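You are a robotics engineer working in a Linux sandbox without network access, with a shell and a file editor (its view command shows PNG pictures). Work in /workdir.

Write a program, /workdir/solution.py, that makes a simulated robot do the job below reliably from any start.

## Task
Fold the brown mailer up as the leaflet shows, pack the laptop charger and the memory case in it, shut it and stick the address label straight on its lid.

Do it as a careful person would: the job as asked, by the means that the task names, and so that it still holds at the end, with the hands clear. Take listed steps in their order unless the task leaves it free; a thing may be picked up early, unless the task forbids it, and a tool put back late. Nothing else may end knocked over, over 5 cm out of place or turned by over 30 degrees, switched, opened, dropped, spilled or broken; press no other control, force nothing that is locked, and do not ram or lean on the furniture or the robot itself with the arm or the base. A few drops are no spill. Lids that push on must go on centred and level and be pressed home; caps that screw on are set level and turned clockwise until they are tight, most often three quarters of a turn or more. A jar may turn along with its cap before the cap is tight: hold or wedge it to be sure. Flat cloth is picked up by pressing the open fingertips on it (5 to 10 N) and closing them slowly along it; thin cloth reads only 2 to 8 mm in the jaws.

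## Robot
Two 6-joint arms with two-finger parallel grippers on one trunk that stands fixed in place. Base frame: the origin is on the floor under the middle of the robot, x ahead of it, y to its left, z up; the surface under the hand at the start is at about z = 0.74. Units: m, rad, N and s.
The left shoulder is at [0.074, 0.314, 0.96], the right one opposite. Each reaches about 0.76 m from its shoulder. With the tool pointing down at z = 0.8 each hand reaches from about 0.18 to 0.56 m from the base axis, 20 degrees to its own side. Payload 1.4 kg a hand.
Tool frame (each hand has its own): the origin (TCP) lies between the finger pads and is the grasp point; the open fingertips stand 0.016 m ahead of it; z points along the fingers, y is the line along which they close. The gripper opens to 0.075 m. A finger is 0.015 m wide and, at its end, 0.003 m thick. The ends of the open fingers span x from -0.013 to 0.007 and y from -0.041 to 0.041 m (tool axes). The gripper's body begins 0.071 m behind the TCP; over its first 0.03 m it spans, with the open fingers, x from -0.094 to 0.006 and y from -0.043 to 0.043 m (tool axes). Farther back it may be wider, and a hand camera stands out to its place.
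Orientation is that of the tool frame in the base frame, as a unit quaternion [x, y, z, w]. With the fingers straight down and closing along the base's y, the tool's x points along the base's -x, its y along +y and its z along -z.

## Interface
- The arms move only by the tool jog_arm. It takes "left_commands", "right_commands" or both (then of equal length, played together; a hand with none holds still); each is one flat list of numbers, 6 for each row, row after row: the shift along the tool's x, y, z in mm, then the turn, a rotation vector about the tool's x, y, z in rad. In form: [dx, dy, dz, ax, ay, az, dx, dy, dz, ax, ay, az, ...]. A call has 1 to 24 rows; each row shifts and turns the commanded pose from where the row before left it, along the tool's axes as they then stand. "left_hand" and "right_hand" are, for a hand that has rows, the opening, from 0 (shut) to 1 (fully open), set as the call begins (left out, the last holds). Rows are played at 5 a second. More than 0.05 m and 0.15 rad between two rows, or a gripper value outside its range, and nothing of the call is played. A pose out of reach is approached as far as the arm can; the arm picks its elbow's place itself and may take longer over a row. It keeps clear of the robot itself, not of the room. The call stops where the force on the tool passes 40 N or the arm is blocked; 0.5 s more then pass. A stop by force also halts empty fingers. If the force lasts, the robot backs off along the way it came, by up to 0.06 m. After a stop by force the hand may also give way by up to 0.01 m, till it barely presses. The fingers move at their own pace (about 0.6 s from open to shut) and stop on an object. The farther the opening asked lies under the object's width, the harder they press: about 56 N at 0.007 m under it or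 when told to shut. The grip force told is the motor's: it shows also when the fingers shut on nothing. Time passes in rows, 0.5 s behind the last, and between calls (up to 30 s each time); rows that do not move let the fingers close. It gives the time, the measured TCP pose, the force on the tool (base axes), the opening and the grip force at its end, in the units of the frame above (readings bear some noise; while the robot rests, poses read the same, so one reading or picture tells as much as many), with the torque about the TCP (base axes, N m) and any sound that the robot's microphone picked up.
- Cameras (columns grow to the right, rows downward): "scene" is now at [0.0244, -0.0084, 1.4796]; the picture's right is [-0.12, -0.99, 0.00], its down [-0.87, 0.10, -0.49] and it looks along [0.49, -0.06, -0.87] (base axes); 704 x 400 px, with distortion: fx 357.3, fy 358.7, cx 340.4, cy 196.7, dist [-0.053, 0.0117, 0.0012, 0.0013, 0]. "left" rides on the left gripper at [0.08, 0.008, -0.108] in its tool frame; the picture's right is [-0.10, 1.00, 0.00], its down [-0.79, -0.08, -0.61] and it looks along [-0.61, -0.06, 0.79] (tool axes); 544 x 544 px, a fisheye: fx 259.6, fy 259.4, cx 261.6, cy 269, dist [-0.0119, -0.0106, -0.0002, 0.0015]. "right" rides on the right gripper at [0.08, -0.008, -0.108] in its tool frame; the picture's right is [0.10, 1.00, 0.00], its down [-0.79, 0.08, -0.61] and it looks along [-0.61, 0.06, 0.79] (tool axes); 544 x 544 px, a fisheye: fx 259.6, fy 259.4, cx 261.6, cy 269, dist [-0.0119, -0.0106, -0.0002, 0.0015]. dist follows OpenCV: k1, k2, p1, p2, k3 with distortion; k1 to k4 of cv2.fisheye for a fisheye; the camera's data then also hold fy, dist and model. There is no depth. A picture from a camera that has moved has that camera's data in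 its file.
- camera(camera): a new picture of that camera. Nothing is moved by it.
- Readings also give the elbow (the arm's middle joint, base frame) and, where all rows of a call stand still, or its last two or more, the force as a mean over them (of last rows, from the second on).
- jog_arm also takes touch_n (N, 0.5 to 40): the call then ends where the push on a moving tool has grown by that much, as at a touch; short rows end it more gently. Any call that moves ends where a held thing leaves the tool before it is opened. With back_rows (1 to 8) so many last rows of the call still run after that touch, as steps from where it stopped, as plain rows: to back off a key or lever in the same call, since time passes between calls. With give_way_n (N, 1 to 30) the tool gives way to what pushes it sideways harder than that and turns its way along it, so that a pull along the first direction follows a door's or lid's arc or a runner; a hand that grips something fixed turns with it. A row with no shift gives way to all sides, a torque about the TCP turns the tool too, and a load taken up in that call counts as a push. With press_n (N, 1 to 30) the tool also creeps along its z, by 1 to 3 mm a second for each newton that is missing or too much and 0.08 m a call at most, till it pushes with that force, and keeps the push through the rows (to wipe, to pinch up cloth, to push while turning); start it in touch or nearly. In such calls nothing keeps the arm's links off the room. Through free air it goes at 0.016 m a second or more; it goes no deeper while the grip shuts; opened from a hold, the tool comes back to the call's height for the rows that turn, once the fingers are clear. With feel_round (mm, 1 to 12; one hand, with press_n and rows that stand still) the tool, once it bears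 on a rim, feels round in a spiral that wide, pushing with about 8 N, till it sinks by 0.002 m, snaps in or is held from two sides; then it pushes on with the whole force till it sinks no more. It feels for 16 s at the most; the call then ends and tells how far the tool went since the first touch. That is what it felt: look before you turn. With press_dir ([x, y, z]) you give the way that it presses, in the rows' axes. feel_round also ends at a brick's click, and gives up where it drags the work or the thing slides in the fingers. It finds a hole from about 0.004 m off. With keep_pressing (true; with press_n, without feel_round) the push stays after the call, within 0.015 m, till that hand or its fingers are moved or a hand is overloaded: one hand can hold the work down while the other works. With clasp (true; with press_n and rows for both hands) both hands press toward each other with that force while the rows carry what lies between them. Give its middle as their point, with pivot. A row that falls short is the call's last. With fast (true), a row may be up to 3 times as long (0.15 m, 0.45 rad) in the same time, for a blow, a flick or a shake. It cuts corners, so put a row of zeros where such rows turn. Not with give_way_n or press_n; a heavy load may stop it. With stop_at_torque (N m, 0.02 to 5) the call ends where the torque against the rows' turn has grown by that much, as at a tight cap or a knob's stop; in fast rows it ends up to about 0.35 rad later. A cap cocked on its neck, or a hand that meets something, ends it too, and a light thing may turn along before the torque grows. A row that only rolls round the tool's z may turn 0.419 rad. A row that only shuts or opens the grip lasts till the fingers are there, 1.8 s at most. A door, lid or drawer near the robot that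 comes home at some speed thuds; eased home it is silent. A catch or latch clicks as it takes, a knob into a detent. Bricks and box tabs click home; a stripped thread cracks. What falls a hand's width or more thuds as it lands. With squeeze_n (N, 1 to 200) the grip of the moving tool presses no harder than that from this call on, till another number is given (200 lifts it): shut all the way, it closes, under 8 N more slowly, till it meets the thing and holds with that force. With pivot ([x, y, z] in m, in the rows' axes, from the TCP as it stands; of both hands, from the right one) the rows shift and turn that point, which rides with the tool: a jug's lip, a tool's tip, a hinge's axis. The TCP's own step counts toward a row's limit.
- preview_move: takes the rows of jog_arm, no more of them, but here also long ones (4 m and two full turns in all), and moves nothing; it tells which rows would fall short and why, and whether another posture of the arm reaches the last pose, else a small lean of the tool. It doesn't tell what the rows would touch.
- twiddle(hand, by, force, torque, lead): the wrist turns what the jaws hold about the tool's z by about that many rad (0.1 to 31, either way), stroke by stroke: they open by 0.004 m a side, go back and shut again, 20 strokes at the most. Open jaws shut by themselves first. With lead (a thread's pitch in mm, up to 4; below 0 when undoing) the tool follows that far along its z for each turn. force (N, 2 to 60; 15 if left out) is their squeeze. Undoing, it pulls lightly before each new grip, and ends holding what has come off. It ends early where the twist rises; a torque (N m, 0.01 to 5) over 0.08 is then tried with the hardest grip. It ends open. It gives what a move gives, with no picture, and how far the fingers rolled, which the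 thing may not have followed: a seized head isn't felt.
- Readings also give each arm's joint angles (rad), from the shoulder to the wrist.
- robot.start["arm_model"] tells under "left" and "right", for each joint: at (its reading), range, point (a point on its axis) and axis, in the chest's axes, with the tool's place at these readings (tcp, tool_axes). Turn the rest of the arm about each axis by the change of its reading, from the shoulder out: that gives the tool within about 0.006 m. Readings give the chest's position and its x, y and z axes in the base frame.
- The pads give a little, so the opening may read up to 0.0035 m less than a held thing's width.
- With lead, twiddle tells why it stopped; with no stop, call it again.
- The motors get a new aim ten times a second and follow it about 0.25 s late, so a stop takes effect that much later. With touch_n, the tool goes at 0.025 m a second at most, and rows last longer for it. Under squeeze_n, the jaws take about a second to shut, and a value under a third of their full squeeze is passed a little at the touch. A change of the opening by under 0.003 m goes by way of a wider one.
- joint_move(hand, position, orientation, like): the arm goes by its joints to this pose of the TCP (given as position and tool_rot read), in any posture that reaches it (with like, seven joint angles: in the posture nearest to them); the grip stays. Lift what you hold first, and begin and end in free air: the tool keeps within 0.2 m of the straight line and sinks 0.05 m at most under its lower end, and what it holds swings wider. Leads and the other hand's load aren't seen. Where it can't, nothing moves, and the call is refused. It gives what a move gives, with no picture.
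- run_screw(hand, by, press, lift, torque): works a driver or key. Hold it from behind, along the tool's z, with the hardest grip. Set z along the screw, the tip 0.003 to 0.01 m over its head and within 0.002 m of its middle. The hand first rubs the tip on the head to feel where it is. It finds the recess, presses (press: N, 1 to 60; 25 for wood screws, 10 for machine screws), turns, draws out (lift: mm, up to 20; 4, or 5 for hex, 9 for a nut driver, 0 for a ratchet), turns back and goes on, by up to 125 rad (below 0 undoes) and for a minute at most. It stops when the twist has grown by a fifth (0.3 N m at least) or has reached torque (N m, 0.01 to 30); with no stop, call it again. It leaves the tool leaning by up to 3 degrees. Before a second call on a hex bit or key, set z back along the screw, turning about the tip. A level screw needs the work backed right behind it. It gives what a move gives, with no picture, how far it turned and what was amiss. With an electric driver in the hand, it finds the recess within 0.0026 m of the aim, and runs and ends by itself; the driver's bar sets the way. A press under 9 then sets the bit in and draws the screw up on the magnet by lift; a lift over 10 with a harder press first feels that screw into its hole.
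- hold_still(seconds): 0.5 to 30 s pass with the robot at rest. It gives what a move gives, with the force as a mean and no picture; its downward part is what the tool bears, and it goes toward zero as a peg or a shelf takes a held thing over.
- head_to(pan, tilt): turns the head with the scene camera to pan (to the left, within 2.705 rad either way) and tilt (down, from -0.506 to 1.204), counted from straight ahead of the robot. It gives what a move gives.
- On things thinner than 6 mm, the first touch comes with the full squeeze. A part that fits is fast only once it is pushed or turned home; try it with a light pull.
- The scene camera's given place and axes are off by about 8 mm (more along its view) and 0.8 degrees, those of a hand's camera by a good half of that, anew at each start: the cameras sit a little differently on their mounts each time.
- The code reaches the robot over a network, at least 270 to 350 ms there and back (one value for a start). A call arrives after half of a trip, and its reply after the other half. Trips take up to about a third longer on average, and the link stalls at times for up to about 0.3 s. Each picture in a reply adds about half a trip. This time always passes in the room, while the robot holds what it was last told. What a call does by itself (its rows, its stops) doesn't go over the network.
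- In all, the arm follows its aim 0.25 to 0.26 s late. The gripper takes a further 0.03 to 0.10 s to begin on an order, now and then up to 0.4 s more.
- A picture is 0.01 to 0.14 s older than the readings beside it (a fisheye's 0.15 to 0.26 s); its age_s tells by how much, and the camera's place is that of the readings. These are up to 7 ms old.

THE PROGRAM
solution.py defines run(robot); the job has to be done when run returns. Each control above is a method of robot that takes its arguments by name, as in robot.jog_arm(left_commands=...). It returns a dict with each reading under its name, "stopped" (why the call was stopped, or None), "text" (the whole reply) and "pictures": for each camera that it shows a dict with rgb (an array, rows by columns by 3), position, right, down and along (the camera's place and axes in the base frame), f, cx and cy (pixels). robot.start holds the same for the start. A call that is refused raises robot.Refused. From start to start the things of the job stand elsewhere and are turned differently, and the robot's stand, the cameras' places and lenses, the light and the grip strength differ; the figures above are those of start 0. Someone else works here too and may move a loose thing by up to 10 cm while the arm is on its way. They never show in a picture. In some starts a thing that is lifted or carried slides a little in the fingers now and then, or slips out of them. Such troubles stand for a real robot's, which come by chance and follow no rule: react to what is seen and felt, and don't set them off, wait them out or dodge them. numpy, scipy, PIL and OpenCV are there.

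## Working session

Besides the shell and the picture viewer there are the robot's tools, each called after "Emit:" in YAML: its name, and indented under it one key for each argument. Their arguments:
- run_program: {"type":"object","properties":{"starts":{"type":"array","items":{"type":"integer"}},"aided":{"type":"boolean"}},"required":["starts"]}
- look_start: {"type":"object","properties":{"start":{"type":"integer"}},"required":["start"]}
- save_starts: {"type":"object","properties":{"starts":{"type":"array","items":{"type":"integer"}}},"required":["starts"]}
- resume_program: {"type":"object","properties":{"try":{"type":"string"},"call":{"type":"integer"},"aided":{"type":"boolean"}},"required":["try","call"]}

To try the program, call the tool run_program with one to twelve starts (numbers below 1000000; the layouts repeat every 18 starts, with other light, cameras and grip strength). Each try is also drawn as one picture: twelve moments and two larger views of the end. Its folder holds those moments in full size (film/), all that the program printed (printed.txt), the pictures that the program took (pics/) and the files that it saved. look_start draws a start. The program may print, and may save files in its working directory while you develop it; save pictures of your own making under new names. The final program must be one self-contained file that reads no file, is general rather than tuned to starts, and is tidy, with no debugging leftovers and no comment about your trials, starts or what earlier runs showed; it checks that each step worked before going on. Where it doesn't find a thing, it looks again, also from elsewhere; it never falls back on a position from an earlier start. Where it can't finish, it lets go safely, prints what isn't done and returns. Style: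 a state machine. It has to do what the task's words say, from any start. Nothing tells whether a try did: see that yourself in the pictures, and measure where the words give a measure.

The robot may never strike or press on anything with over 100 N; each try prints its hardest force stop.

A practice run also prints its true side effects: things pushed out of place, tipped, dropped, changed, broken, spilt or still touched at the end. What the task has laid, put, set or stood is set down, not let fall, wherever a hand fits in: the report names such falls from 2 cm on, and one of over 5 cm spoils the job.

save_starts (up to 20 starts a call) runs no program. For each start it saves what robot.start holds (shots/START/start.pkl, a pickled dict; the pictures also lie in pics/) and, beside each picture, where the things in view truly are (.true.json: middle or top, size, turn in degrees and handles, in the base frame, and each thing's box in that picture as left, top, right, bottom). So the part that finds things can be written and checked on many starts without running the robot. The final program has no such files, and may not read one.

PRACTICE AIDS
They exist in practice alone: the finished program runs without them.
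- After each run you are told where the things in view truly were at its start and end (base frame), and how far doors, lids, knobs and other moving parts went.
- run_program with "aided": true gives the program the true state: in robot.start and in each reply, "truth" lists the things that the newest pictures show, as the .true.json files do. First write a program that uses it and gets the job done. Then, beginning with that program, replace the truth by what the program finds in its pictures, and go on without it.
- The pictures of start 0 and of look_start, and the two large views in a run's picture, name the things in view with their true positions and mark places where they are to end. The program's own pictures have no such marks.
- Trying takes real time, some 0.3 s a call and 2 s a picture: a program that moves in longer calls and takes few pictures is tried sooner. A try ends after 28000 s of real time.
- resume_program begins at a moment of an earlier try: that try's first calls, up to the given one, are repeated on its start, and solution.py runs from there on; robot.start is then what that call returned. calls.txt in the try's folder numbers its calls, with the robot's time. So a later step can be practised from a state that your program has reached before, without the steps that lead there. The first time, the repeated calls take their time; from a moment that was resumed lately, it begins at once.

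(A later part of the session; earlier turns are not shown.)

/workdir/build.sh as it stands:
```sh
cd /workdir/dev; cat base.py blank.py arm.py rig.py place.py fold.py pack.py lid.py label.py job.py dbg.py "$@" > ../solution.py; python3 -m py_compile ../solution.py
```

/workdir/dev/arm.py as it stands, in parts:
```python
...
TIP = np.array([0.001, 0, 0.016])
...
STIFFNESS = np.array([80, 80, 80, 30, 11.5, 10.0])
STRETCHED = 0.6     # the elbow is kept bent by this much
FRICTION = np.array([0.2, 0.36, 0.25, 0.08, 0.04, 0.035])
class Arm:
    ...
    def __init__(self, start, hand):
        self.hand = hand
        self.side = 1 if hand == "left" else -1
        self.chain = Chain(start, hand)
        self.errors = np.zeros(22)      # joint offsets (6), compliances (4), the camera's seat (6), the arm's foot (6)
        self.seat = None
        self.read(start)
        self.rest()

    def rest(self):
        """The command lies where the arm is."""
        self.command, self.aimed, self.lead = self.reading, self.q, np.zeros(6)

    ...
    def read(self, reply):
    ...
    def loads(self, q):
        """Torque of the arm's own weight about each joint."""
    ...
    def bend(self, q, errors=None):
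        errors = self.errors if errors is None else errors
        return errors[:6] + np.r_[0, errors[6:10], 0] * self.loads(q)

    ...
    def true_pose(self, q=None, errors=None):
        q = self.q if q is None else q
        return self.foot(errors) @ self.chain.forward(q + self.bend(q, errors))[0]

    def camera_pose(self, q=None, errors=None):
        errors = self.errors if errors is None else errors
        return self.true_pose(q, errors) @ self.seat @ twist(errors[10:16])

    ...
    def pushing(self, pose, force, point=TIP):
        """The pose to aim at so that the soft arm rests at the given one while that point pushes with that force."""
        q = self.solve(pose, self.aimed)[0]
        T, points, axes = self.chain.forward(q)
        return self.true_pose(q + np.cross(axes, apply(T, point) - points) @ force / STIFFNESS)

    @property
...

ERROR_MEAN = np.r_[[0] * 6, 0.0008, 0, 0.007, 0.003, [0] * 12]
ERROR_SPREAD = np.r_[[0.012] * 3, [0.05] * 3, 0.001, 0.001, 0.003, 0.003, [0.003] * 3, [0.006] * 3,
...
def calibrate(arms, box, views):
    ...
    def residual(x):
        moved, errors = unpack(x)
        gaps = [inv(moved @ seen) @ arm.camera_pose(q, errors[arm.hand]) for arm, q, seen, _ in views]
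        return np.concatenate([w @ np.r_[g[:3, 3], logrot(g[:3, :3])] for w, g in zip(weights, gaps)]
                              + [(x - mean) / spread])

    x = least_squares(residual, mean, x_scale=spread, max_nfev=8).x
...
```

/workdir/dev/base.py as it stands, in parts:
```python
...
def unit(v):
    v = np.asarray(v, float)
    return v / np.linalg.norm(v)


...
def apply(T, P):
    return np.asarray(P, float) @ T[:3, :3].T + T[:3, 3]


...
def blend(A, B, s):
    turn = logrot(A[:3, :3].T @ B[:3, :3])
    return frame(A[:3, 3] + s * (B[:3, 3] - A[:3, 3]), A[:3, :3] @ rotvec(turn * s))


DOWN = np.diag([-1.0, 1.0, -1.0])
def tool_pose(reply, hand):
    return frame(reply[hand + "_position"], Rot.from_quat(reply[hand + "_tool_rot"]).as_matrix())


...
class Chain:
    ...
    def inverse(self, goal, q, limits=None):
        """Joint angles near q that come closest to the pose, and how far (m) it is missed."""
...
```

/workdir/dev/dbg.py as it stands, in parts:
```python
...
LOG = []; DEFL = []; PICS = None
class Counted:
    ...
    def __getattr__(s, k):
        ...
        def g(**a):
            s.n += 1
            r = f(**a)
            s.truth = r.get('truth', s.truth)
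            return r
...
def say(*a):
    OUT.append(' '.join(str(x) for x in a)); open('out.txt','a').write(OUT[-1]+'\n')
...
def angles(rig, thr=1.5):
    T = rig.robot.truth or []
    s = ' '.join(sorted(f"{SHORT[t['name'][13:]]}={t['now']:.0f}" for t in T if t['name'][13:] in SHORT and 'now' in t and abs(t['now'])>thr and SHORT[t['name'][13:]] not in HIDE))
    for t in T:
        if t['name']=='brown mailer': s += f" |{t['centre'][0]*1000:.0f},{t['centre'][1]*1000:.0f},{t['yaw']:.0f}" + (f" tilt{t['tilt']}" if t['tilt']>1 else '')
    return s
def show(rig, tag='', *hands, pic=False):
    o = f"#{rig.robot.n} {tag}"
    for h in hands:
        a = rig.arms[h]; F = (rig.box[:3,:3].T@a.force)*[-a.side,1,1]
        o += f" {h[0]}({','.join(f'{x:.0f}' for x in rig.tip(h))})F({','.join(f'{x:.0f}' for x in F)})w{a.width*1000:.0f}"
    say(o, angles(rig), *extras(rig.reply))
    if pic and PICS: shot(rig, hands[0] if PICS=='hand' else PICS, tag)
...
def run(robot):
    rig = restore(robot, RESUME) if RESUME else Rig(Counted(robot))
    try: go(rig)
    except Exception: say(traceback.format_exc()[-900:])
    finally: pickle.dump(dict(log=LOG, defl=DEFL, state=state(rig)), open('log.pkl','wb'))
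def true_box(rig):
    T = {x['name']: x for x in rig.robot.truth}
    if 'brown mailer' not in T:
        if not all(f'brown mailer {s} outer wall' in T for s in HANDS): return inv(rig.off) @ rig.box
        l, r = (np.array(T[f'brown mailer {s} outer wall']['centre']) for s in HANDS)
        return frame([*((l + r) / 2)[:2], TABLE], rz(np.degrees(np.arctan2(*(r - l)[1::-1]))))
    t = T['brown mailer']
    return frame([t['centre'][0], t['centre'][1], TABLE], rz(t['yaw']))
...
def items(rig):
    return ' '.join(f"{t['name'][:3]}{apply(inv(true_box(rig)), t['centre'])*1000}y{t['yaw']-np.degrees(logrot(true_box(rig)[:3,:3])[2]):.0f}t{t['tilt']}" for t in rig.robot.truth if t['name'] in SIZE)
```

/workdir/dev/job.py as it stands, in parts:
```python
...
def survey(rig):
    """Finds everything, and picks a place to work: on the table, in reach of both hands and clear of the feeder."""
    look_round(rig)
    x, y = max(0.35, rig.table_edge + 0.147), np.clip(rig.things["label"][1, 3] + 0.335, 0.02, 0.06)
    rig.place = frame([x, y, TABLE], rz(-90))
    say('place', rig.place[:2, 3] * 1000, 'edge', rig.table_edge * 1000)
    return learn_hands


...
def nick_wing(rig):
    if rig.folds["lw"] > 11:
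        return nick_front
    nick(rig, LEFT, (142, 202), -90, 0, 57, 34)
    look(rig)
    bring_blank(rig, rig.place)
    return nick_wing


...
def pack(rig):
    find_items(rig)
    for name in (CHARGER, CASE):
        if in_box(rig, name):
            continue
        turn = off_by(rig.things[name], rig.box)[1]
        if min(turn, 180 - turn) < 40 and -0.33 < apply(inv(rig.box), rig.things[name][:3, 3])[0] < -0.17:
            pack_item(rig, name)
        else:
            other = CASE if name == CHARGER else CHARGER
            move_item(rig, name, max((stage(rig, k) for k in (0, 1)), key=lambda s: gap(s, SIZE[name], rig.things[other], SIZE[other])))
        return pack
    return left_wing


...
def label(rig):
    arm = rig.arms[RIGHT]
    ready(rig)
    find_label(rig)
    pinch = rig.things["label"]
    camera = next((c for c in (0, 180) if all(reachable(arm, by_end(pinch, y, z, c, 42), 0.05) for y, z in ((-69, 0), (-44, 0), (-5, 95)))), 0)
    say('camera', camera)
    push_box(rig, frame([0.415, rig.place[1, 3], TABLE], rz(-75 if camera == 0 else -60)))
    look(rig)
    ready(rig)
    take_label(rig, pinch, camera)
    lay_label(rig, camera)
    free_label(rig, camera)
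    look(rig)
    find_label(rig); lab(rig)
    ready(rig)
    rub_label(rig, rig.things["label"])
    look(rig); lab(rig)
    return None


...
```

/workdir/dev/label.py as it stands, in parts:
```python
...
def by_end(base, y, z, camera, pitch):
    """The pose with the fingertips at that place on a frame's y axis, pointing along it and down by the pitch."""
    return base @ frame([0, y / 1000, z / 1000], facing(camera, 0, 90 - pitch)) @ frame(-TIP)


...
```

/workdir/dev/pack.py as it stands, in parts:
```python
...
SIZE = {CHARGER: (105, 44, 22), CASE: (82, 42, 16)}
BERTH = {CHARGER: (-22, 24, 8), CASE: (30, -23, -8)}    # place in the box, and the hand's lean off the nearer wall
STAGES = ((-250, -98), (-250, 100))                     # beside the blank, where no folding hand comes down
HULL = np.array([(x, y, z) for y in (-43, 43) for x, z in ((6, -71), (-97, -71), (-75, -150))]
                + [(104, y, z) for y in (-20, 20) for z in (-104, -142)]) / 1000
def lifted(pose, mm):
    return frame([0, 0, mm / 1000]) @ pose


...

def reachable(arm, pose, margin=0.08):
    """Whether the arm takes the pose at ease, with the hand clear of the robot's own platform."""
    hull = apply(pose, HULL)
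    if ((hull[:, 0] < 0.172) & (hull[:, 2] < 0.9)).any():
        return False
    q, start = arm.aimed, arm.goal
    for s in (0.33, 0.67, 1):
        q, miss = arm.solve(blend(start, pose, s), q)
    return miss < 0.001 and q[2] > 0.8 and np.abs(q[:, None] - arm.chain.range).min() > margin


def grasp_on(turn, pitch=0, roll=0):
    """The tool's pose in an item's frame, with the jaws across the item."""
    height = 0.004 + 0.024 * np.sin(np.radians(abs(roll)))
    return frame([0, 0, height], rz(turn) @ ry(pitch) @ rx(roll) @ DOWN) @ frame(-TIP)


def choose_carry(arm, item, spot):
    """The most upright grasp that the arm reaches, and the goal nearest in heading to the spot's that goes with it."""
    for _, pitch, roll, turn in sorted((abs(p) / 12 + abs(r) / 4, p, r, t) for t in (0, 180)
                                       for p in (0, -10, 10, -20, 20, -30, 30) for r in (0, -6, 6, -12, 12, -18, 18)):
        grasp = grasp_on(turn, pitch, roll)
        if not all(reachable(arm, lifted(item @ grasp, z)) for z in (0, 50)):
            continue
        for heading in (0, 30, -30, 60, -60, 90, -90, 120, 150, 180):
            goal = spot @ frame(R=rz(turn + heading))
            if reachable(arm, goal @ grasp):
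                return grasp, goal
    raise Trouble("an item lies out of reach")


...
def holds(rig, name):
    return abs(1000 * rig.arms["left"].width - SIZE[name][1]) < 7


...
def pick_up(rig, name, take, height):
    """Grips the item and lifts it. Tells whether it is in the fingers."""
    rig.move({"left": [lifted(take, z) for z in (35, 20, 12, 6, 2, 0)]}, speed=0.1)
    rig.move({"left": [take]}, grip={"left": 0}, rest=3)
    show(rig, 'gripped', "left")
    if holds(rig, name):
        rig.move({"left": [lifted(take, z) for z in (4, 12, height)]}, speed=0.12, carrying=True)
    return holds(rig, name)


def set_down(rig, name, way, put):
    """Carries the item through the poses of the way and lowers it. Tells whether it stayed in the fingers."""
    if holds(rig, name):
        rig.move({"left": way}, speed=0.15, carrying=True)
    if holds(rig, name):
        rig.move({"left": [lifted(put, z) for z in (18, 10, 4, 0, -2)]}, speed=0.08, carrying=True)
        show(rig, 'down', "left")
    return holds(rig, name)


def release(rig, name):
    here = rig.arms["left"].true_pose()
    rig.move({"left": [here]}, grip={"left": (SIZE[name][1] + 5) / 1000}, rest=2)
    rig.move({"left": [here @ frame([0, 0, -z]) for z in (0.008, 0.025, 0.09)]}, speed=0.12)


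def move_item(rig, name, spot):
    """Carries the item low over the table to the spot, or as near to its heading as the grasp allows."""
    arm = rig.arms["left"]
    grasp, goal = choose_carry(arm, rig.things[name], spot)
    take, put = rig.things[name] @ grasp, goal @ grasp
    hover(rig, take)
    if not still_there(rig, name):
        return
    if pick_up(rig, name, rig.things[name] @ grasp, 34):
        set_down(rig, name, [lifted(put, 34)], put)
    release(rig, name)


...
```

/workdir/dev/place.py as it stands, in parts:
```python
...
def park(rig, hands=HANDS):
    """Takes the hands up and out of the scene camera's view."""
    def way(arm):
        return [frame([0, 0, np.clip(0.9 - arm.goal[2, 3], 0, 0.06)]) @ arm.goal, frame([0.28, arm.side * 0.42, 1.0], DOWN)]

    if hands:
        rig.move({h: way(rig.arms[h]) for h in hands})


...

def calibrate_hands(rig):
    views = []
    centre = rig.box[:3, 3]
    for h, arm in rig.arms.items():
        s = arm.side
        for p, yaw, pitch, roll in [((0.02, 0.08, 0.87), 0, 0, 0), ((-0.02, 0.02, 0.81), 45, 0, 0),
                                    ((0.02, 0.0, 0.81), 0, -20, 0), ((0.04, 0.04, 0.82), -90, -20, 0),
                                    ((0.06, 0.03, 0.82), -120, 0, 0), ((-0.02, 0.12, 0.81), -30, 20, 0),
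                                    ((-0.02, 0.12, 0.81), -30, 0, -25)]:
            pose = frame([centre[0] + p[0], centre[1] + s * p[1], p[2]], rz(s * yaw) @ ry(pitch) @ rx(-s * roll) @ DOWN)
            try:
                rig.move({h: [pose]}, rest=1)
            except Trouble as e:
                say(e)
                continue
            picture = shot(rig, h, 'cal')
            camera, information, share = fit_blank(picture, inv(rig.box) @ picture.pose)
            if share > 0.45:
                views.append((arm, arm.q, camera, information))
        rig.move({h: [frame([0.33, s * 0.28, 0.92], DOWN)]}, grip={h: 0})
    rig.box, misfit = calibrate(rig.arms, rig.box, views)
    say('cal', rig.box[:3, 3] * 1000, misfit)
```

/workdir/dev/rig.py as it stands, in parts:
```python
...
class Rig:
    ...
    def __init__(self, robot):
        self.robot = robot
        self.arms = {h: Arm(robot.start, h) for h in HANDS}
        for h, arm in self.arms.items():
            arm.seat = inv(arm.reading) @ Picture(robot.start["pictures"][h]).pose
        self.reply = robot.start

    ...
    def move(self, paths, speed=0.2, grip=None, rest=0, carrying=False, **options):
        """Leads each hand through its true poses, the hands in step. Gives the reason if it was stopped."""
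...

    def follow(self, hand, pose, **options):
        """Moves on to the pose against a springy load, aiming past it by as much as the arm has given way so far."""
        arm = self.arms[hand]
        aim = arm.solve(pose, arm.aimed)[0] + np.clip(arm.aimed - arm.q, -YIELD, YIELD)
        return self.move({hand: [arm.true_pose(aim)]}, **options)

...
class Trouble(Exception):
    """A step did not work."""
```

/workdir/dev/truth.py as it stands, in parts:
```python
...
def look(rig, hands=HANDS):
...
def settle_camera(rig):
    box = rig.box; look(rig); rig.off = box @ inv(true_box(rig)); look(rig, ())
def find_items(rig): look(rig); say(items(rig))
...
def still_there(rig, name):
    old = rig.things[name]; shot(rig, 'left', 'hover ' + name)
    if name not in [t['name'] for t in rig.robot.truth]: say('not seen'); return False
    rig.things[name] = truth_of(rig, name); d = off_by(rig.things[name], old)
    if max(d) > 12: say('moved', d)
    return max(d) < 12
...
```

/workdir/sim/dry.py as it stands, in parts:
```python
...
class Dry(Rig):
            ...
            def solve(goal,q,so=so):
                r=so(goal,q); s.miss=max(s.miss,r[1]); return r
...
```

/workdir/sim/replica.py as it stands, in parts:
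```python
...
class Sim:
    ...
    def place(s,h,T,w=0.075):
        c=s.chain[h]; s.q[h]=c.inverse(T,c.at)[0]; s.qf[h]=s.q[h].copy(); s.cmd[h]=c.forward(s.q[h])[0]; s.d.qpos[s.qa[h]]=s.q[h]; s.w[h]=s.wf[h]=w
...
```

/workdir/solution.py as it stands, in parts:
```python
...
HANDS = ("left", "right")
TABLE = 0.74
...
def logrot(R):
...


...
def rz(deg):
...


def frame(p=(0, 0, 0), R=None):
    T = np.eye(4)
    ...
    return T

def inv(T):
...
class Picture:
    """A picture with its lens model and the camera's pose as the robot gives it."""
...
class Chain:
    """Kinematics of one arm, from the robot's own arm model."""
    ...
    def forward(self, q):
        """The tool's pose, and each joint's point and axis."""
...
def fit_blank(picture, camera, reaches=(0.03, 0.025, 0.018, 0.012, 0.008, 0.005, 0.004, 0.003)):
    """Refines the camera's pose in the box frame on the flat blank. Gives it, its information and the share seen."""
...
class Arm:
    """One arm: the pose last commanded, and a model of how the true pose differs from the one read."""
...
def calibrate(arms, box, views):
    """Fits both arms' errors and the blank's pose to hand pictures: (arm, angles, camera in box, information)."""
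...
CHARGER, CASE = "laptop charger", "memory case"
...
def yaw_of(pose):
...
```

```bash
cd /workdir; python3 - <<'E'
import sys; sys.path.insert(0,'/workdir')
from solution import *
import glob
for r in ['059_start11','059_start2','059_start12','058_start12','044_start16','051_start16']:
    d=pickle.load(open(f'/workdir/runs/{r}/log.pkl','rb')); ch={}
    for h in HANDS: c=Chain.__new__(Chain); c.__dict__.update(d['state']['chains'][h]); ch[h]=c
    o=r+' '
    for x in d['defl']:
        a,b=ch[x['h']].forward(x['path'][-1])[0],ch[x['h']].forward(x['q'])[0]
        e=np.linalg.norm(a[:3,3]-b[:3,3])*1000
        if e>85: o+=f"{x['n']}{x['h'][0]}:{e:.0f}/{np.degrees(np.linalg.norm(logrot(a[:3,:3].T@b[:3,:3]))):.0f} "
    print(o[:420])
d=pickle.load(open('/workdir/runs/059_start16/log.pkl','rb'))
for l in d['log'][15:24]:
    print(l['n'],l['tag'],[(t['centre'],t['yaw'],t['tilt']) for t in l['truth'] if t['name']==CHARGER])
E
```

```text
059_start11 97l:159/22 98l:178/24 99l:143/22 102l:107/22 103l:113/21 104l:108/22 105l:104/21 106l:100/21 110l:106/22 111l:115/22 112l:107/21 113l:101/22 114l:99/22 118l:106/22 119l:114/21 120l:106/21 121l:102/21 122l:99/21 126l:106/22 127l:115/22 128l:107/22 129l:101/21 130l:100/22 134l:162/21 135l:178/23 136l:181/24 137l:147/21 140l:109/22 141l:116/21 142l:106/21 143l:102/22 144l:99/21 148l:110/22 149l:117/22 150l:1
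059_start2 89l:140/19 90l:141/19 91l:138/19 92l:148/21 93l:129/20 96l:92/20 97l:97/20 98l:90/20 99l:88/20 100l:87/20 104l:137/20 105l:145/21 106l:146/21 107l:124/20 110l:142/20 111l:149/21 112l:148/21 113l:127/20 116l:141/20 117l:147/21 118l:148/21 119l:128/20 
059_start12 105l:140/21 106l:141/20 107l:140/20 108l:140/20 113l:142/21 114l:142/21 115l:141/20 116l:142/20 121l:140/21 122l:143/21 123l:138/20 124l:141/20 129l:141/21 130l:146/22 
058_start12 129l:126/19 130l:127/19 131l:126/18 132l:125/18 133l:123/18 134l:122/17 135l:121/17 136l:121/17 137l:116/17 138l:123/17 
044_start16 182l:89/16 183l:103/18 
051_start16 
41 cal [([0.292, 0.352, 0.751], -82.0, 0)]
44 look [([0.292, 0.352, 0.751], -82.0, 0)]
45 look [([0.292, 0.352, 0.751], -82.0, 0)]
47 look [([0.292, 0.352, 0.751], -82.0, 0)]
49 hover laptop charger [([0.292, 0.352, 0.751], -82.0, 0)]
57 look [([0.293, 0.35, 0.751], -90.0, 0)]
59 hover laptop charger [([0.293, 0.35, 0.751], -90.0, 0)]
65 look [([0.251, 0.374, 0.762], -111.0, 90)]
67 hover laptop charger [([0.251, 0.374, 0.762], -111.0, 90)]
```

```bash
cd /workdir; python3 - <<'E'
import sys; sys.path.insert(0,'/workdir')
from solution import *
d=pickle.load(open('/workdir/runs/059_start16/log.pkl','rb'))
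L={l['n']:l for l in d['log']}
cv2.imwrite('tmp/a.png',np.hstack([L[n]['pic']['rgb'][60:440,80:460] for n in (49,59,67)])[...,::-1])
for x in d['defl']:
    if x['h']=='left' and 49<x['n']<64: print(x['n'],(x['path'][-1]*57.3).round(),(x['q']*57.3).round(),x['F'].round(),len(x['path']))
E
```

```text
50 [ -0.  21. 139.  24.  91. -85.] [ -0.  21. 140.  24.  91. -85.] [-0.  0.  2.] 7
51 [ -0.  21. 139.  24.  91. -85.] [ -0.  21. 139.  24.  91. -85.] [-1.  1.  1.] 4
52 [ -0.  14. 137.  33.  91. -85.] [ -0.  14. 138.  33.  91. -84.] [ 1.  1. -2.] 3
53 [ 13.   6. 148.  31.  91. -79.] [  1.  13. 138.  33.  91. -84.] [-1. -0. -0.] 3
54 [  1.  13. 138.  33.  91. -84.] [  1.  13. 138.  33.  91. -84.] [-1.  1.  0.] 3
55 [  1.   0. 127.  57.  91. -84.] [  1.  -0. 127.  57.  91. -85.] [-1. -0. -3.] 5
56 [-24.   6.  95.  83.  92. -26.] [-24.   5.  95.  83.  92. -26.] [-1. -1. -2.] 15
58 [  0.   7. 135.  42.  91. -92.] [  1.   6. 136.  42.  91. -92.] [0. 0. 0.] 16
60 [  0.  20. 141.  24.  91. -92.] [  1.  17. 139.  29.  92. -91.] [-1. -5. 25.] 7
61 [  0.  20. 141.  24.  91. -92.] [  1.  20. 141.  24.  92. -91.] [-1. -1.  1.] 4
62 [  1.  20. 141.  24.  92. -91.] [  1.  20. 140.  23.  92. -91.] [0. 1. 1.] 3
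63 [  1.   4. 133.  48.  92. -91.] [  1.   5. 132.  47.  92. -91.] [ 0.  0. -2.] 5
```

View /workdir/tmp/a.png

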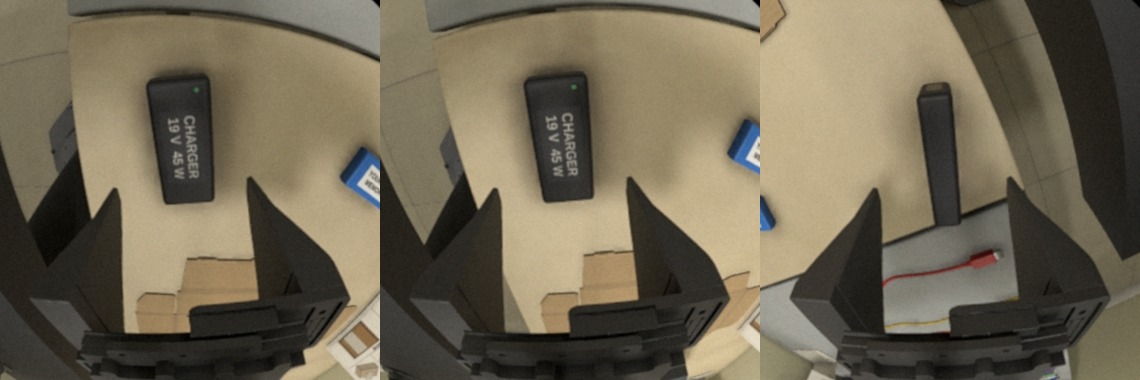

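```bash
cd /workdir; cat > tmp/cal.py <<'E'
import sys; sys.path.insert(0,'/workdir')
import solution as S
from solution import *
import glob, os
def load(r):
    f=f'/workdir/tmp/views_{r}.pkl'
    if os.path.exists(f): return pickle.load(open(f,'rb'))
    d=pickle.load(open(f'/workdir/runs/{r}/log.pkl','rb')); V=[]; box=None
    for l in d['log']:
        if l['tag']=='cal':
            p=Picture(l['pic']); cam,H,share=fit_blank(p,inv(l['box'])@p.pose)
            T=[t for t in l['truth'] if t['name']=='brown mailer']
            if T: box=frame([*T[0]['centre'][:2],TABLE],rz(T[0]['yaw']))
            if share>0.45: V.append((l['cam'],l['q'][l['cam']],cam,H))
            seen=l['box']
    out=dict(V=V,box=box,state=d['state'],defl=d['defl']); pickle.dump(out,open(f,'wb')); return out
def arms_of(d):
    A={}
    for h in HANDS:
        a=Arm.__new__(Arm); a.__dict__.update(d['state']['arms'][h]); a.chain=Chain.__new__(Chain); a.chain.__dict__.update(d['state']['chains'][h]); A[h]=a
    return A
if __name__=='__main__':
  for r in ['056_start16','059_start16','056_start12','059_start12','059_start2','059_start7','059_start9','059_start11']:
    d=load(r); A=arms_of(d)
    b,m=calibrate(A,d['box'],[(A[h],q,c,H) for h,q,c,H in d['V']])
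    print(r,len(d['V']),(b[:2,3]-d['box'][:2,3])*1000,round(yaw_of(inv(d['box'])@b),1),round(m.mean(),2))
    for h in HANDS: print('   ',(A[h].errors*1000).round().astype(int).tolist())
  for s in (16,12,2,11):
    st=pickle.load(open(f'/workdir/shots/{s}/start.pkl','rb')); m=st['arm_model']['left']; print(s,np.array(m['point'])[[0,1,3,4,5,6]].round(4).tolist(), np.array(m['axis'])[[0,1,3]].round(4).tolist(), st['chest position'])
E
time python3 tmp/cal.py
```

```text
056_start16 13 [ 8.3 -4.1] -0.1 1.05
    [-1, -4, 1, -56, -25, 36, 1, 0, 11, 4, -1, -1, -4, -5, 1, 1, -3, 1, -2, 2, -16, 1]
    [-3, 0, 7, -32, 5, -67, 1, 0, 10, 4, 0, -1, 1, -2, -2, -3, 1, 0, -1, -5, -22, -4]
059_start16 13 [ 8.4 -4.7] -0.3 1.14
    [-1, -4, -1, -58, -27, 36, 1, 0, 9, 4, -1, 0, -3, -4, 2, 1, -4, 1, -1, 4, -17, 1]
    [-3, 0, 11, -33, 6, -67, 1, 0, 9, 4, 0, -1, 0, -3, -2, -2, 2, 0, -2, -3, -23, -4]
056_start12 14 [-6.   1.4] 0.1 1.26
    [-5, 3, 9, 34, -11, 17, 0, 0, 11, 3, 4, -1, 6, 0, -4, -6, 5, 1, 0, 9, -15, 8]
    [0, -5, 0, 8, -19, -24, 0, 0, 10, 4, 3, 1, 4, 0, 2, -1, -3, -1, -2, -2, -6, -1]
059_start12 14 [-5.4  1.5] 0.1 1.36
    [-6, -2, 8, 35, -11, 13, 1, 0, 9, 4, 4, -1, 6, 0, -4, -6, 4, 0, -1, 9, -17, 10]
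    [-2, -4, -1, 12, -19, -25, 1, 0, 9, 4, 3, 1, 4, -1, 2, -1, -3, 0, -3, 0, -9, -2]
059_start2 13 [12.9 -2.7] -0.3 1.14
    [4, -5, 6, -93, 1, 4, 1, 0, 9, 3, -5, 7, 3, -1, 0, 2, -5, 2, 2, 0, -11, -6]
    [1, -5, -10, -20, 36, 79, 0, -1, 9, 4, 0, 1, 1, 0, -2, -1, 1, -1, -3, -6, -6, 2]
059_start7 14 [0.5 3.6] 0.8 1.3
    [0, -4, 0, 18, 26, -8, 1, 0, 9, 4, 3, 2, 1, -6, -4, -5, 3, 0, -1, 5, -16, 1]
    [0, -5, 0, -18, -26, 11, 1, 0, 10, 3, -1, -4, -2, -10, -2, 0, -3, -1, -2, 0, -10, 0]
059_start9 14 [-4.1  2.1] 0.3 1.39
    [-5, -2, 4, 43, -6, 17, 1, 0, 9, 4, -1, -3, -4, 2, 0, 1, 6, 0, -2, -2, -10, 8]
    [0, -6, 2, -9, -20, -30, 1, 0, 9, 4, 0, 0, -3, -6, 5, 3, -5, -1, -2, 0, -9, 0]
059_start11 12 [-19.1   0.8] -1.0 1.3
    [5, 2, -6, 32, 4, -44, 1, 0, 9, 3, -5, -2, 6, 4, -6, -1, -8, 4, -3, 3, -16, -8]
    [-5, -4, -2, 177, -31, -24, 0, 0, 5, 4, 4, -1, 2, -6, 2, -1, 18, -4, -6, 6, 8, -8]
16 [[0.06, 0.3, -0.0409], [0.0785, 0.2923, 0.0], [0.0865, 0.289, 0.2639], [0.3159, 0.1941, 0.3082], [0.3517, 0.1793, 0.2338], [0.3149, 0.1946, 0.1989]] [[0.0, 0.0, -1.0], [0.3823, 0.924, 0.0], [0.3823, 0.924, 0.0]] [0.0, 0.0001, 0.96]
12 [[0.06, 0.3, -0.0409], [0.0744, 0.2861, 0.0], [0.1297, 0.2326, 0.2525], [0.3107, 0.0576, 0.2364], [0.3395, 0.0299, 0.1626], [0.3111, 0.057, 0.1271]] [[0.0, 0.0, -1.0], [0.695, 0.719, 0.0], [0.695, 0.719, 0.0]] [0.0001, 0.0001, 0.9601]
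2 [[0.06, 0.3, -0.0409], [0.0795, 0.2957, 0.0], [0.1153, 0.2878, 0.2614], [0.3605, 0.2336, 0.2379], [0.3989, 0.2252, 0.1638], [0.3601, 0.2336, 0.1286]] [[0.0, 0.0, -1.0], [0.2156, 0.9765, 0.0], [0.2156, 0.9765, 0.0]] [0.0001, 0.0, 0.9599]
11 [[0.06, 0.3, -0.0409], [0.0767, 0.289, 0.0], [0.1506, 0.2405, 0.2488], [0.3612, 0.1023, 0.2362], [0.3944, 0.0805, 0.1623], [0.3613, 0.102, 0.1269]] [[0.0, 0.0, -1.0], [0.5487, 0.836, 0.0], [0.5487, 0.836, 0.0]] [-0.0001, 0.0, 0.9602]
real	0m26.049s
user	0m31.019s
sys	0m0.671s
```

```bash
cd /workdir; cat > tmp/cal2.py <<'E'
from cal import *
from scipy.optimize import minimize
RUNS=['056_start16','056_start12','059_start2','059_start7','059_start9','059_start11','018_start4']
rows=[]; G={}
def col(J,name,v): J.setdefault(name,[]).append(v)
for ri,r in enumerate(RUNS):
    d=load(r); A=arms_of(d)
    calibrate(A,d['box'],[(A[h],q,c,H) for h,q,c,H in d['V']])
    for h,q,c,H in d['V']:
        a=A[h]; e0=a.errors.copy(); e0[10:]=0; e0[:3]=0; e0[3]=np.clip(e0[3],-.08,.08); b=a.bend(q,e0)
        T,P,X=a.chain.forward(q+b); C=T@a.seat; Ri=C[:3,:3].T
        rot=lambda p,ax: np.r_[Ri@np.cross(ax,C[:3,3]-p),Ri@ax]; tr=lambda v: np.r_[Ri@v,0,0,0]
        Jq=np.array([rot(P[j],X[j]) for j in range(6)]).T
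        g=inv(C)@d['box']@c; y=np.r_[g[:3,3],logrot(g[:3,:3])]+Jq@b
        J={}; ld=a.loads(q); sg=np.array([a.side,1,1,1,a.side,a.side])
        mv=[x for x in d['defl'] if x['h']==h and np.abs(x['q']-q).max()<1e-6]; dq=np.sign(mv[0]['path'][-1]-mv[0]['path'][-4]) if mv and len(mv[0]['path'])>3 else np.zeros(6)
        for j in range(6):
            col(J,'offA' if j<3 else 'offB',Jq[:,j]*sg[j]); col(J,'gear',Jq[:,j]*(q[j]-[0.6*a.side,.7,1.9,.5,1.57,0][j]))
            col(J,'dirA' if j<3 else 'dirB',Jq[:,j]*dq[j])
            for f in (np.sin,np.cos): col(J,'sinA' if j<3 else 'sinB',Jq[:,j]*f(2*q[j]))
        for j in range(1,5):
            col(J,'loadA' if j<3 else 'loadB',Jq[:,j]*ld[j]); col(J,'signA' if j<3 else 'signB',Jq[:,j]*np.tanh(ld[j]/0.03))
        for j in range(1,6):
            for at in ([P[2]] if j<2 else [])+([P[3]] if j<3 else [])+([P[4]] if j<4 else [])+[apply(T,[0,0,-.1]),apply(T,[-.044,0,-.1]),apply(T,[-.044,0,-.2])]:
                col(J,'massA' if j<3 else 'massB',Jq[:,j]*np.cross(at-P[j],[0,0,-9.81])@np.eye(3)[0]*0 if 0 else Jq[:,j]*(np.cross(at-P[j],[0,0,-9.81])@X[j]))
        for k in range(3):
            col(J,'seatT',np.eye(6)[k]); col(J,'seatR',np.eye(6)[3+k]); col(J,'footT',tr(np.eye(3)[k])*[1,a.side,1][k]); col(J,'footR',rot(P[0],np.eye(3)[k])*[a.side,1,a.side][k])
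        for j in range(5): col(J,'link',tr(unit(P[j+1]-P[j])))
        col(J,'tilt',rot(P[0],X[1])*ld[1])
        bx=np.array([tr(np.eye(3)[0]),tr(np.eye(3)[1]),rot(d['box'][:3,3],np.eye(3)[2]),tr(np.eye(3)[2])]).T
        tip=inv(C)@T@frame(TIP); 
        rows.append(dict(r=ri,h=h,y=y,J={k:np.array(v).T for k,v in J.items()},bx=bx,N=np.linalg.inv(H),tip=tip[:3,3],R=C[:3,:3]))
y=np.concatenate([x['y'] for x in rows]); n=len(y); run=np.repeat([x['r'] for x in rows],6); arm=np.repeat([2*x['r']+(x['h']=='left') for x in rows],6)
Ks={}; JJ={}
for k in rows[0]['J']:
    M=JJ[k]=np.vstack([x['J'][k] for x in rows]); K=M@M.T; Ks[k+'_all']=K; Ks[k]=K*(arm[:,None]==arm)
from scipy.linalg import block_diag, cho_factor, cho_solve
Ks['nH']=block_diag(*[x['N'] for x in rows])*1e-6; Ks['nT']=np.diag(np.tile([1,1,1,0,0,0.],len(rows))); Ks['nR']=np.diag(np.tile([0,0,0,1,1,1.],len(rows)))
B=np.vstack([x['bx'] for x in rows])*[3e-4,3e-4,5e-3,3e-4]; K0=B@B.T*(run[:,None]==run)
names=list(Ks); v=np.array([(1e3 if k=='nH' else 0.003) for k in names])**2
for it in range(150):
    K=K0+sum(a*Ks[k] for a,k in zip(v,names)); Ki=np.linalg.inv(K); al=Ki@y
    v=v*np.array([(al@Ks[k]@al)/np.sum(Ki*Ks[k]) for k in names])**0.7+1e-14
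print({k:round(np.sqrt(a)*1000,1) for k,a in zip(names,v) if np.sqrt(a)>1.5e-4})
for k in JJ:
    m=v[names.index(k+'_all')]*JJ[k].T@al
    if np.abs(m).max()>5e-4: print(k,m*1000)
E=[]
for i,x in enumerate(rows):
    s=slice(6*i,6*i+6); e=np.linalg.solve(Ki[s,s],al[s]); E.append(np.r_[x['R']@(e[:3]+np.cross(e[3:],x['tip'])),e[3:]]*1000)
E=np.array(E); print('LOO tip rms',np.sqrt((E**2).mean(0))); print([(RUNS[x['r']][4:],x['h'][0],E[i].round().tolist()) for i,x in enumerate(rows) if np.abs(E[i,:3]).max()>2.5 or np.abs(E[i,3:]).max()>12])
E
cd tmp; time python3 cal2.py
```

```text
{'offA': np.float64(4.2), 'dirA_all': np.float64(0.9), 'sinA_all': np.float64(1.7), 'sinA': np.float64(0.7), 'offB': np.float64(44.6), 'dirB_all': np.float64(0.5), 'dirB': np.float64(0.4), 'loadB_all': np.float64(5.6), 'loadB': np.float64(2.4), 'signB_all': np.float64(0.4), 'signB': np.float64(0.6), 'massB_all': np.float64(5.1), 'seatT': np.float64(3.0), 'seatR_all': np.float64(0.8), 'seatR': np.float64(4.0), 'footT': np.float64(9.1), 'footR_all': np.float64(12.8), 'footR': np.float64(3.6), 'link_all': np.float64(1.4), 'link': np.float64(0.6), 'tilt_all': np.float64(1.4), 'nH': np.float64(1006369.0), 'nT': np.float64(0.2), 'nR': np.float64(1.0)}
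dirA [-1.6  0.2  0. ]
sinA [-0.6  3.2 -0.8 -0.4 -0.3 -0. ]
dirB [-0.6 -0.5 -0.2]
loadB [3.8 3.7]
massB [ 2.2  5.8  1.7  0.6  5.5  3.3 -1.7  1.6  0.   0. ]
footR [ -3.2 -21.6  -0.8]
link [-0.3 -0.2  2.   1.6  0.5]
tilt [1.4]
LOO tip rms [0.7 0.8 0.4 2.8 3.  4.6]
[('start4', 'r', [4.0, -6.0, 0.0, 18.0, 23.0, -38.0])]
real	0m17.330s
user	0m24.775s
sys	0m0.170s
```

```bash
cd /workdir/tmp; sed -e "s/^names=list(Ks);/names=[k for k in Ks if k.split('_')[0] in 'offA offB loadA loadB seatT seatR footT footR nH nT nR'.split()];/" -e "s/^for k in JJ:/for k in [k for k in JJ if k in names]:/" cal2.py > cal3.py; python3 cal3.py | sed 's/np.float64//g'; python3 - <<'E'
from cal import *
S.ERROR_MEAN=np.r_[[0]*6,0.0003,0,0.0095,0.0038,[0]*10,-0.019,0]
S.ERROR_SPREAD=np.r_[[0.005]*3,[0.05]*3,0.0005,0.0005,0.001,0.001,[0.003]*3,[0.004]*3,[0.009]*3,[0.004]*3]
for r in ['056_start16','059_start16','056_start12','059_start12','059_start2','059_start7','059_start9','059_start11']:
    d=load(r); A=arms_of(d); old={h:A[h].errors for h in HANDS}; ob=d['state']['rig']['off']@d['box']
    b,m=calibrate(A,d['box'],[(A[h],q,c,H) for h,q,c,H in d['V']])
    o=[]
    for h,q in (('left',[20,61,69,15,98,18]),('left',[0,21,139,24,91,-85]),('right',[0,50,80,20,90,0])):
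        q=np.radians(q); o.append((apply(inv(b)@A[h].true_pose(q),TIP)-apply(inv(ob)@A[h].true_pose(q,old[h]),TIP))*1000)
    print(r,(b[:2,3]-d['box'][:2,3])*1000,round(m.mean(),2),round(m.max(),1),*o,[(A[h].errors[[3,16,17,18]]*1000).round() for h in HANDS])
E
```

```text
{'offA_all': (1.8), 'offA': (3.3), 'offB': (44.0), 'loadA_all': (0.9), 'loadB_all': (14.9), 'seatT': (3.2), 'seatR_all': (2.2), 'seatR': (3.8), 'footT': (9.2), 'footR_all': (10.4), 'footR': (3.3), 'nH': (650956.1), 'nT': (0.4), 'nR': (2.0)}
offA [0.1 0.3 1.5]
loadA [ 1.  -0.6]
loadB [12.3 16.9]
seatR [-2.6 -0.7 -1. ]
footR [ -2.4 -17.4   0.8]
LOO tip rms [0.9 0.9 0.6 2.8 3.2 5.1]
[('start11', 'r', [-3.0, -0.0, 1.0, 7.0, 1.0, -6.0]), ('start4', 'r', [6.0, -5.0, -3.0, 17.0, 21.0, -37.0])]
056_start16 [ 8.  -3.3] 1.13 1.7 [0.7 0.4 0.4] [ 0.4  0.1 -0.7] [ 0.1  0.1 -0.3] [array([-55.,  -4.,   2.,  -2.]), array([-28.,   1.,  -1.,  -2.])]
059_start16 [ 8.2 -3.7] 1.21 2.5 [0.7 0.  0.3] [ 0.6 -0.3 -0.8] [ 0.5 -0.  -0. ] [array([-58.,  -5.,   2.,  -1.]), array([-28.,   2.,  -0.,  -2.])]
056_start12 [-6.9  0.1] 1.28 1.7 [ 1.4  0.2 -1. ] [ 1.   0.9 -1.7] [-1.5  0.4 -0.3] [array([41.,  7.,  1., -3.]), array([10., -4., -1., -3.])]
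059_start12 [-6.2  0.3] 1.38 2.2 [ 1.2  0.1 -0.9] [ 0.7  0.6 -1.6] [-1.3  0.4  0.2] [array([40.,  6.,  0., -2.]), array([12., -4., -0., -4.])]
059_start2 [12.1 -2.2] 1.23 2.6 [-0.1  0.   0.3] [ 0.4  0.2 -0.3] [-1.7 -0.7 -0.8] [array([-90.,  -7.,   2.,   1.]), array([-23.,   2.,  -1.,  -3.])]
059_start7 [0.2 3.4] 1.35 2.9 [ 0.6 -0.1 -0. ] [ 0.8 -0.5 -1. ] [-0.8  0.1  0.3] [array([19.,  3.,  0., -2.]), array([-18.,  -3.,  -1.,  -2.])]
059_start9 [-4.5  0.5] 1.41 2.0 [0.6 0.4 0.7] [ 0.3  1.  -0.2] [-1.1  0.5  0.5] [array([47.,  8.,  1., -3.]), array([-8., -6., -1., -2.])]
059_start11 [-17.2   3.8] 1.36 2.4 [ 0.4 -0.3 -0.1] [ 0.8 -0.9 -1.1] [-1.2 -0.7  1. ] [array([ 32., -10.,   3.,  -4.]), array([178.,  24.,  -4.,  -8.])]
```

```bash
cd /workdir/tmp; python3 - <<'E'
from cal import *
S.ERROR_MEAN=np.r_[[0]*6,0.0003,0,0.0095,0.0038,[0]*10,-0.019,0]
S.ERROR_SPREAD=np.r_[[0.005]*3,[0.05]*3,0.0005,0.0005,0.001,0.001,[0.003]*3,[0.004]*3,[0.012]*3,[0.004]*3]
E=[]
for r in ['056_start16','056_start12','059_start2','059_start7','059_start9','059_start11']:
    d=load(r); A=arms_of(d)
    b,m=calibrate(A,d['box'],[(A[h],q,c,H) for h,q,c,H in d['V']])
    for h,a in A.items():
        o=[]
        for p in ((0.4,0.3,0.85),(0.4,0.15,0.85),(0.4,0,0.85)):
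            q=a.chain.inverse(frame([p[0],p[1]*a.side,p[2]],DOWN),a.chain.at)[0]
            o+=list(((d['box']@inv(b)@a.true_pose(q))[:3,3]-a.chain.forward(q)[0][:3,3])*1000*[1,a.side,1])
        q=a.chain.at; o+=list(((d['box']@inv(b)@a.true_pose(q))[:3,3]-a.chain.forward(q)[0][:3,3])*1000*[1,a.side,1])
        E.append(o)
E=np.array(E); print(E.mean(0)); print(E.std(0))
E
```

```text
[ 0.1  0.8  1.5  0.1  2.2  1.3  0.4  3.3  0.2 -0.8  2.6  0.4]
[ 1.3  1.1  1.3  1.3  6.2  1.5  2.9 10.2  1.6  2.4  6.1  1.8]
```

```bash
cd /workdir; python3 - <<'E'
p='/workdir/dev/arm.py'; s=open(p).read()
a=s.index("ERROR_MEAN ="); b=s.index("def calibrate")
s=s[:a]+'''ERROR_MEAN = np.r_[[0] * 6, 0.0003, 0, 0.0095, 0.0038, [0] * 10, -0.019, 0]
ERROR_SPREAD = np.r_[[0.005] * 3, [0.06] * 3, 0.0005, 0.0005, 0.0015, 0.0015, [0.003] * 3, [0.004] * 3,
                     [0.015] * 3, [0.004] * 3]


'''+s[b:]
s=s.replace("""        return np.concatenate([w @ np.r_[g[:3, 3], logrot(g[:3, :3])] for w, g in zip(weights, gaps)]
                              + [(x - mean) / spread])
""","""        return np.concatenate([w @ np.r_[g[:3, 3], logrot(g[:3, :3])] for w, g in zip(weights, gaps)]
                              + [(x - mean) / spread] + [arms[h].error_ahead(errors[h]) / 0.002 for h in HANDS])
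""")
s=s.replace("""    def camera_pose(self""","""    def error_ahead(self, errors):
        \"\"\"How far the tool lies off its reading straight ahead of the shoulder, where the readings are at their best.\"\"\"
        return (self.true_pose(self.ahead, errors) - self.chain.forward(self.ahead)[0])[:3, 3]

    def camera_pose(self""")
s=s.replace("""        self.seat = None
""","""        self.ahead = self.chain.inverse(frame([0.4, 0.3 * self.side, 0.85], DOWN), self.chain.at)[0]
        self.seat = inv(tool_pose(start, hand)) @ Picture(start["pictures"][hand]).pose
""")
s=s.replace("""        return self.true_pose(q + np.cross(axes, apply(T, point) - points) @ force / STIFFNESS)
""","""        yielding = np.cross(axes, apply(T, point) - points) @ force / STIFFNESS
        lead = np.linalg.norm((self.chain.forward(q + yielding)[0] - T)[:3, 3])
        return self.true_pose(q + yielding * LEAD / max(lead, LEAD))
""").replace("STRETCHED = 0.6 ","LEAD = 0.125        # the robot drops a command that lies much farther than this from the tool\nSTRETCHED = 0.6 ")
open(p,'w').write(s)
p='/workdir/dev/rig.py'; s=open(p).read()
s=s.replace("""        for h, arm in self.arms.items():
            arm.seat = inv(arm.reading) @ Picture(robot.start["pictures"][h]).pose
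""","")
s=s.replace("""    def follow(self""","""    def allows(self, hand, q):
        \"\"\"Whether the robot would let the arm take these angles.\"\"\"
        arm = self.arms[hand]
        step = inv(arm.command) @ arm.chain.forward(q)[0]
        row = [float(v) for v in np.r_[step[:3, 3] * 1000, logrot(step[:3, :3])]]
        return "every row is in reach" in self.robot.preview_move(**{hand + "_commands": row})["text"]

    def follow(self""")
open(p,'w').write(s)
p='/workdir/dev/place.py'; s=open(p).read()
s=s.replace("""    if hands:
        rig.move({h: way(rig.arms[h]) for h in hands})
""","""    for _ in range(3):
        if not hands:
            return
        stopped = rig.move({h: way(rig.arms[h]) for h in hands})
        hands = [h for h in hands if stopped or np.linalg.norm((rig.arms[h].command - rig.arms[h].reading)[:3, 3]) > 0.02]
        for h in hands:
            say('RESYNC', h, stopped)
            rig.arms[h].rest()
""")
open(p,'w').write(s)
p='/workdir/dev/pack.py'; s=open(p).read()
a=s.index("def reachable"); b=s.index("def grasp_on")
s=s[:a]+'''def reach(arm, poses, margin=0.08):
    """The arm's angles at the last pose, if it goes through all of them at ease and clear of the robot's platform."""
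    q, start = arm.aimed, arm.goal
    for pose in poses:
        hull = apply(pose, HULL)
        if ((hull[:, 0] < 0.18) & (hull[:, 2] < 0.91)).any():
            return None
        for s in (0.25, 0.5, 0.75, 1):
            q, miss = arm.solve(blend(start, pose, s), q)
            if miss > 0.01:
                return None
        if miss > 0.001 or q[2] < 0.8 or np.abs(q[:, None] - arm.chain.range).min() < margin:
            return None
        start = pose
    return q


def reachable(rig, hand, poses, margin=0.08):
    q = reach(rig.arms[hand], poses, margin)
    return q is not None and rig.allows(hand, q)


'''+s[b:]
a=s.index("def choose_carry"); b=s.index("def gap")
s=s[:a]+'''def choose_carry(rig, item, spot):
    """The most upright grasp that the arm reaches, and the goal nearest in heading to the spot's that goes with it."""
    leans = [(pitch, roll) for pitch in range(-30, 31, 10) for roll in range(-24, 25, 6)]
    for pitch, roll in sorted(leans, key=lambda lean: abs(lean[0]) / 12 + abs(lean[1]) / 4):
        grasps = [(turn, grasp_on(turn, pitch, roll)) for turn in (0, 180)]
        grasps = [(turn, g) for turn, g in grasps if reachable(rig, "left", [lifted(item @ g, 70), item @ g])]
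        for heading in (0, 180, 30, -30, 150, 60, -60, 120, 90, -90):
            for turn, grasp in grasps:
                goal = spot @ frame(R=rz(turn + heading))
                if reachable(rig, "left", [lifted(item @ grasp, 34), goal @ grasp]):
                    return grasp, goal
    raise Trouble("an item lies out of reach")


'''+s[b:]
s=s.replace("""    rig.move({"left": [lifted(take, z) for z in (35, 20, 12, 6, 2, 0)]}, speed=0.1)
""","""    rig.move({"left": [lifted(take, z) for z in (35, 22, 14, 8, 3, 0)]}, speed=0.1, rest=1)
    if (rig.arms["left"].true_pose() - take)[2, 3] > 0.005:
        show(rig, 'BLOCKED', "left")
        return False
""")
s=s.replace("""    rig.move({"left": [here]}, grip={"left": (SIZE[name][1] + 5) / 1000}, rest=2)
""","""    if holds(rig, name):
        rig.move({"left": [here]}, grip={"left": (SIZE[name][1] + 5) / 1000}, rest=2)
""").replace("""    arm = rig.arms["left"]
    grasp, goal = choose_carry(arm, rig""","""    grasp, goal = choose_carry(rig, rig""").replace("(-250, -98), (-250, 100)","(-292, -72), (-250, 100)")
s=s.replace("""        rig.move({"left": way}, speed=0.15, carrying=True)
""","""        if rig.move({"left": way}, speed=0.15, carrying=True): show(rig, 'STOPPED', "left")
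""")
open(p,'w').write(s)
p='/workdir/dev/job.py'; s=open(p).read()
s=s.replace("max(0.35, rig.table_edge + 0.147)","0.35").replace("(142, 202), -90, 0, 57, 34","(142, 196), -90, 0, 57, 34").replace("-0.33 < apply","-0.34 < apply")
s=s.replace("all(reachable(arm, by_end(pinch, y, z, c, 42), 0.05) for y, z in ((-69, 0), (-44, 0), (-5, 95)))","reach(arm, [by_end(pinch, y, z, c, 42) for y, z in ((-69, 0), (-44, 0), (-5, 95))], 0.05) is not None")
open(p,'w').write(s)
p='/workdir/dev/dbg.py'; s=open(p).read()
s=s.replace("s.truth = r.get('truth', s.truth)","if r.get('truth'): s.truth = list({t['name']: t for t in (s.truth or []) + r['truth']}.values())")
s=s.replace("""    if 'brown mailer' not in T:
""","""    if 'brown mailer' not in [t['name'] for t in LOG[-1]['truth']] if LOG and LOG[-1]['cam'] == 'scene' else 'brown mailer' not in T:
""")
open(p,'w').write(s)
p='/workdir/dev/truth.py'; s=open(p).read()
s=s.replace("if name not in [t['name'] for t in rig.robot.truth]","if name not in [t['name'] for t in LOG[-1]['truth']]")
s=s.replace("rig.off = box @ inv(true_box(rig)); look(rig, ())","rig.off = box @ inv(true_box(rig)); say('gauge', (box - true_box(rig))[:2, 3] * 1000); rig.box = box")
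open(p,'w').write(s)
E
./build.sh truth.py all.py; cd tmp;  python3 - <<'E'
from cal import *
for r in ['056_start16','056_start12','059_start2','059_start7','059_start9','059_start11']:
    d=load(r); A=arms_of(d)
    for a in A.values(): a.ahead=a.chain.inverse(frame([0.4, 0.3 * a.side, 0.85], DOWN), a.chain.at)[0]
    b,m=calibrate(A,d['state']['rig']['box'] if 0 else frame([0.01,-0.01,0])@d['box'],[(A[h],q,c,H) for h,q,c,H in d['V']])
    print(r,(b[:2,3]-d['box'][:2,3])*1000,round(m.mean(),2),round(m.max(),1))
E
python3 - <<'E'
import pickle
d=pickle.load(open('/workdir/runs/059_start12/log.pkl','rb'))
print([len(l['truth']) for l in d['log']]); print([t['name'] for t in d['log'][-1]['truth']])
E
```

```text
056_start16 [0.3 1. ] 1.13 1.7
056_start12 [-1.1 -0.3] 1.26 1.7
059_start2 [ 0.4 -1.2] 1.23 2.6
059_start7 [ 0.2 -0.8] 1.36 2.9
059_start9 [-0.2  0.2] 1.42 1.9
059_start11 [0.7 0.9] 1.41 3.0
[16, 16, 16, 16, 16, 16, 16, 16, 16, 16, 16, 16, 16, 16, 16, 16, 16, 16, 16, 16, 16, 16, 16, 16, 16, 16, 16, 16, 16, 16, 16, 16]
['brown mailer', 'laptop charger', 'brown mailer inside', 'memory case', 'address label', 'red plug', 'label feeder', 'yellow plug', 'red lead', 'orange plug', 'yellow lead', 'orange lead', 'brown mailer left inner wall', 'brown mailer right inner wall', 'brown mailer left wall top', 'brown mailer left front ear']
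```

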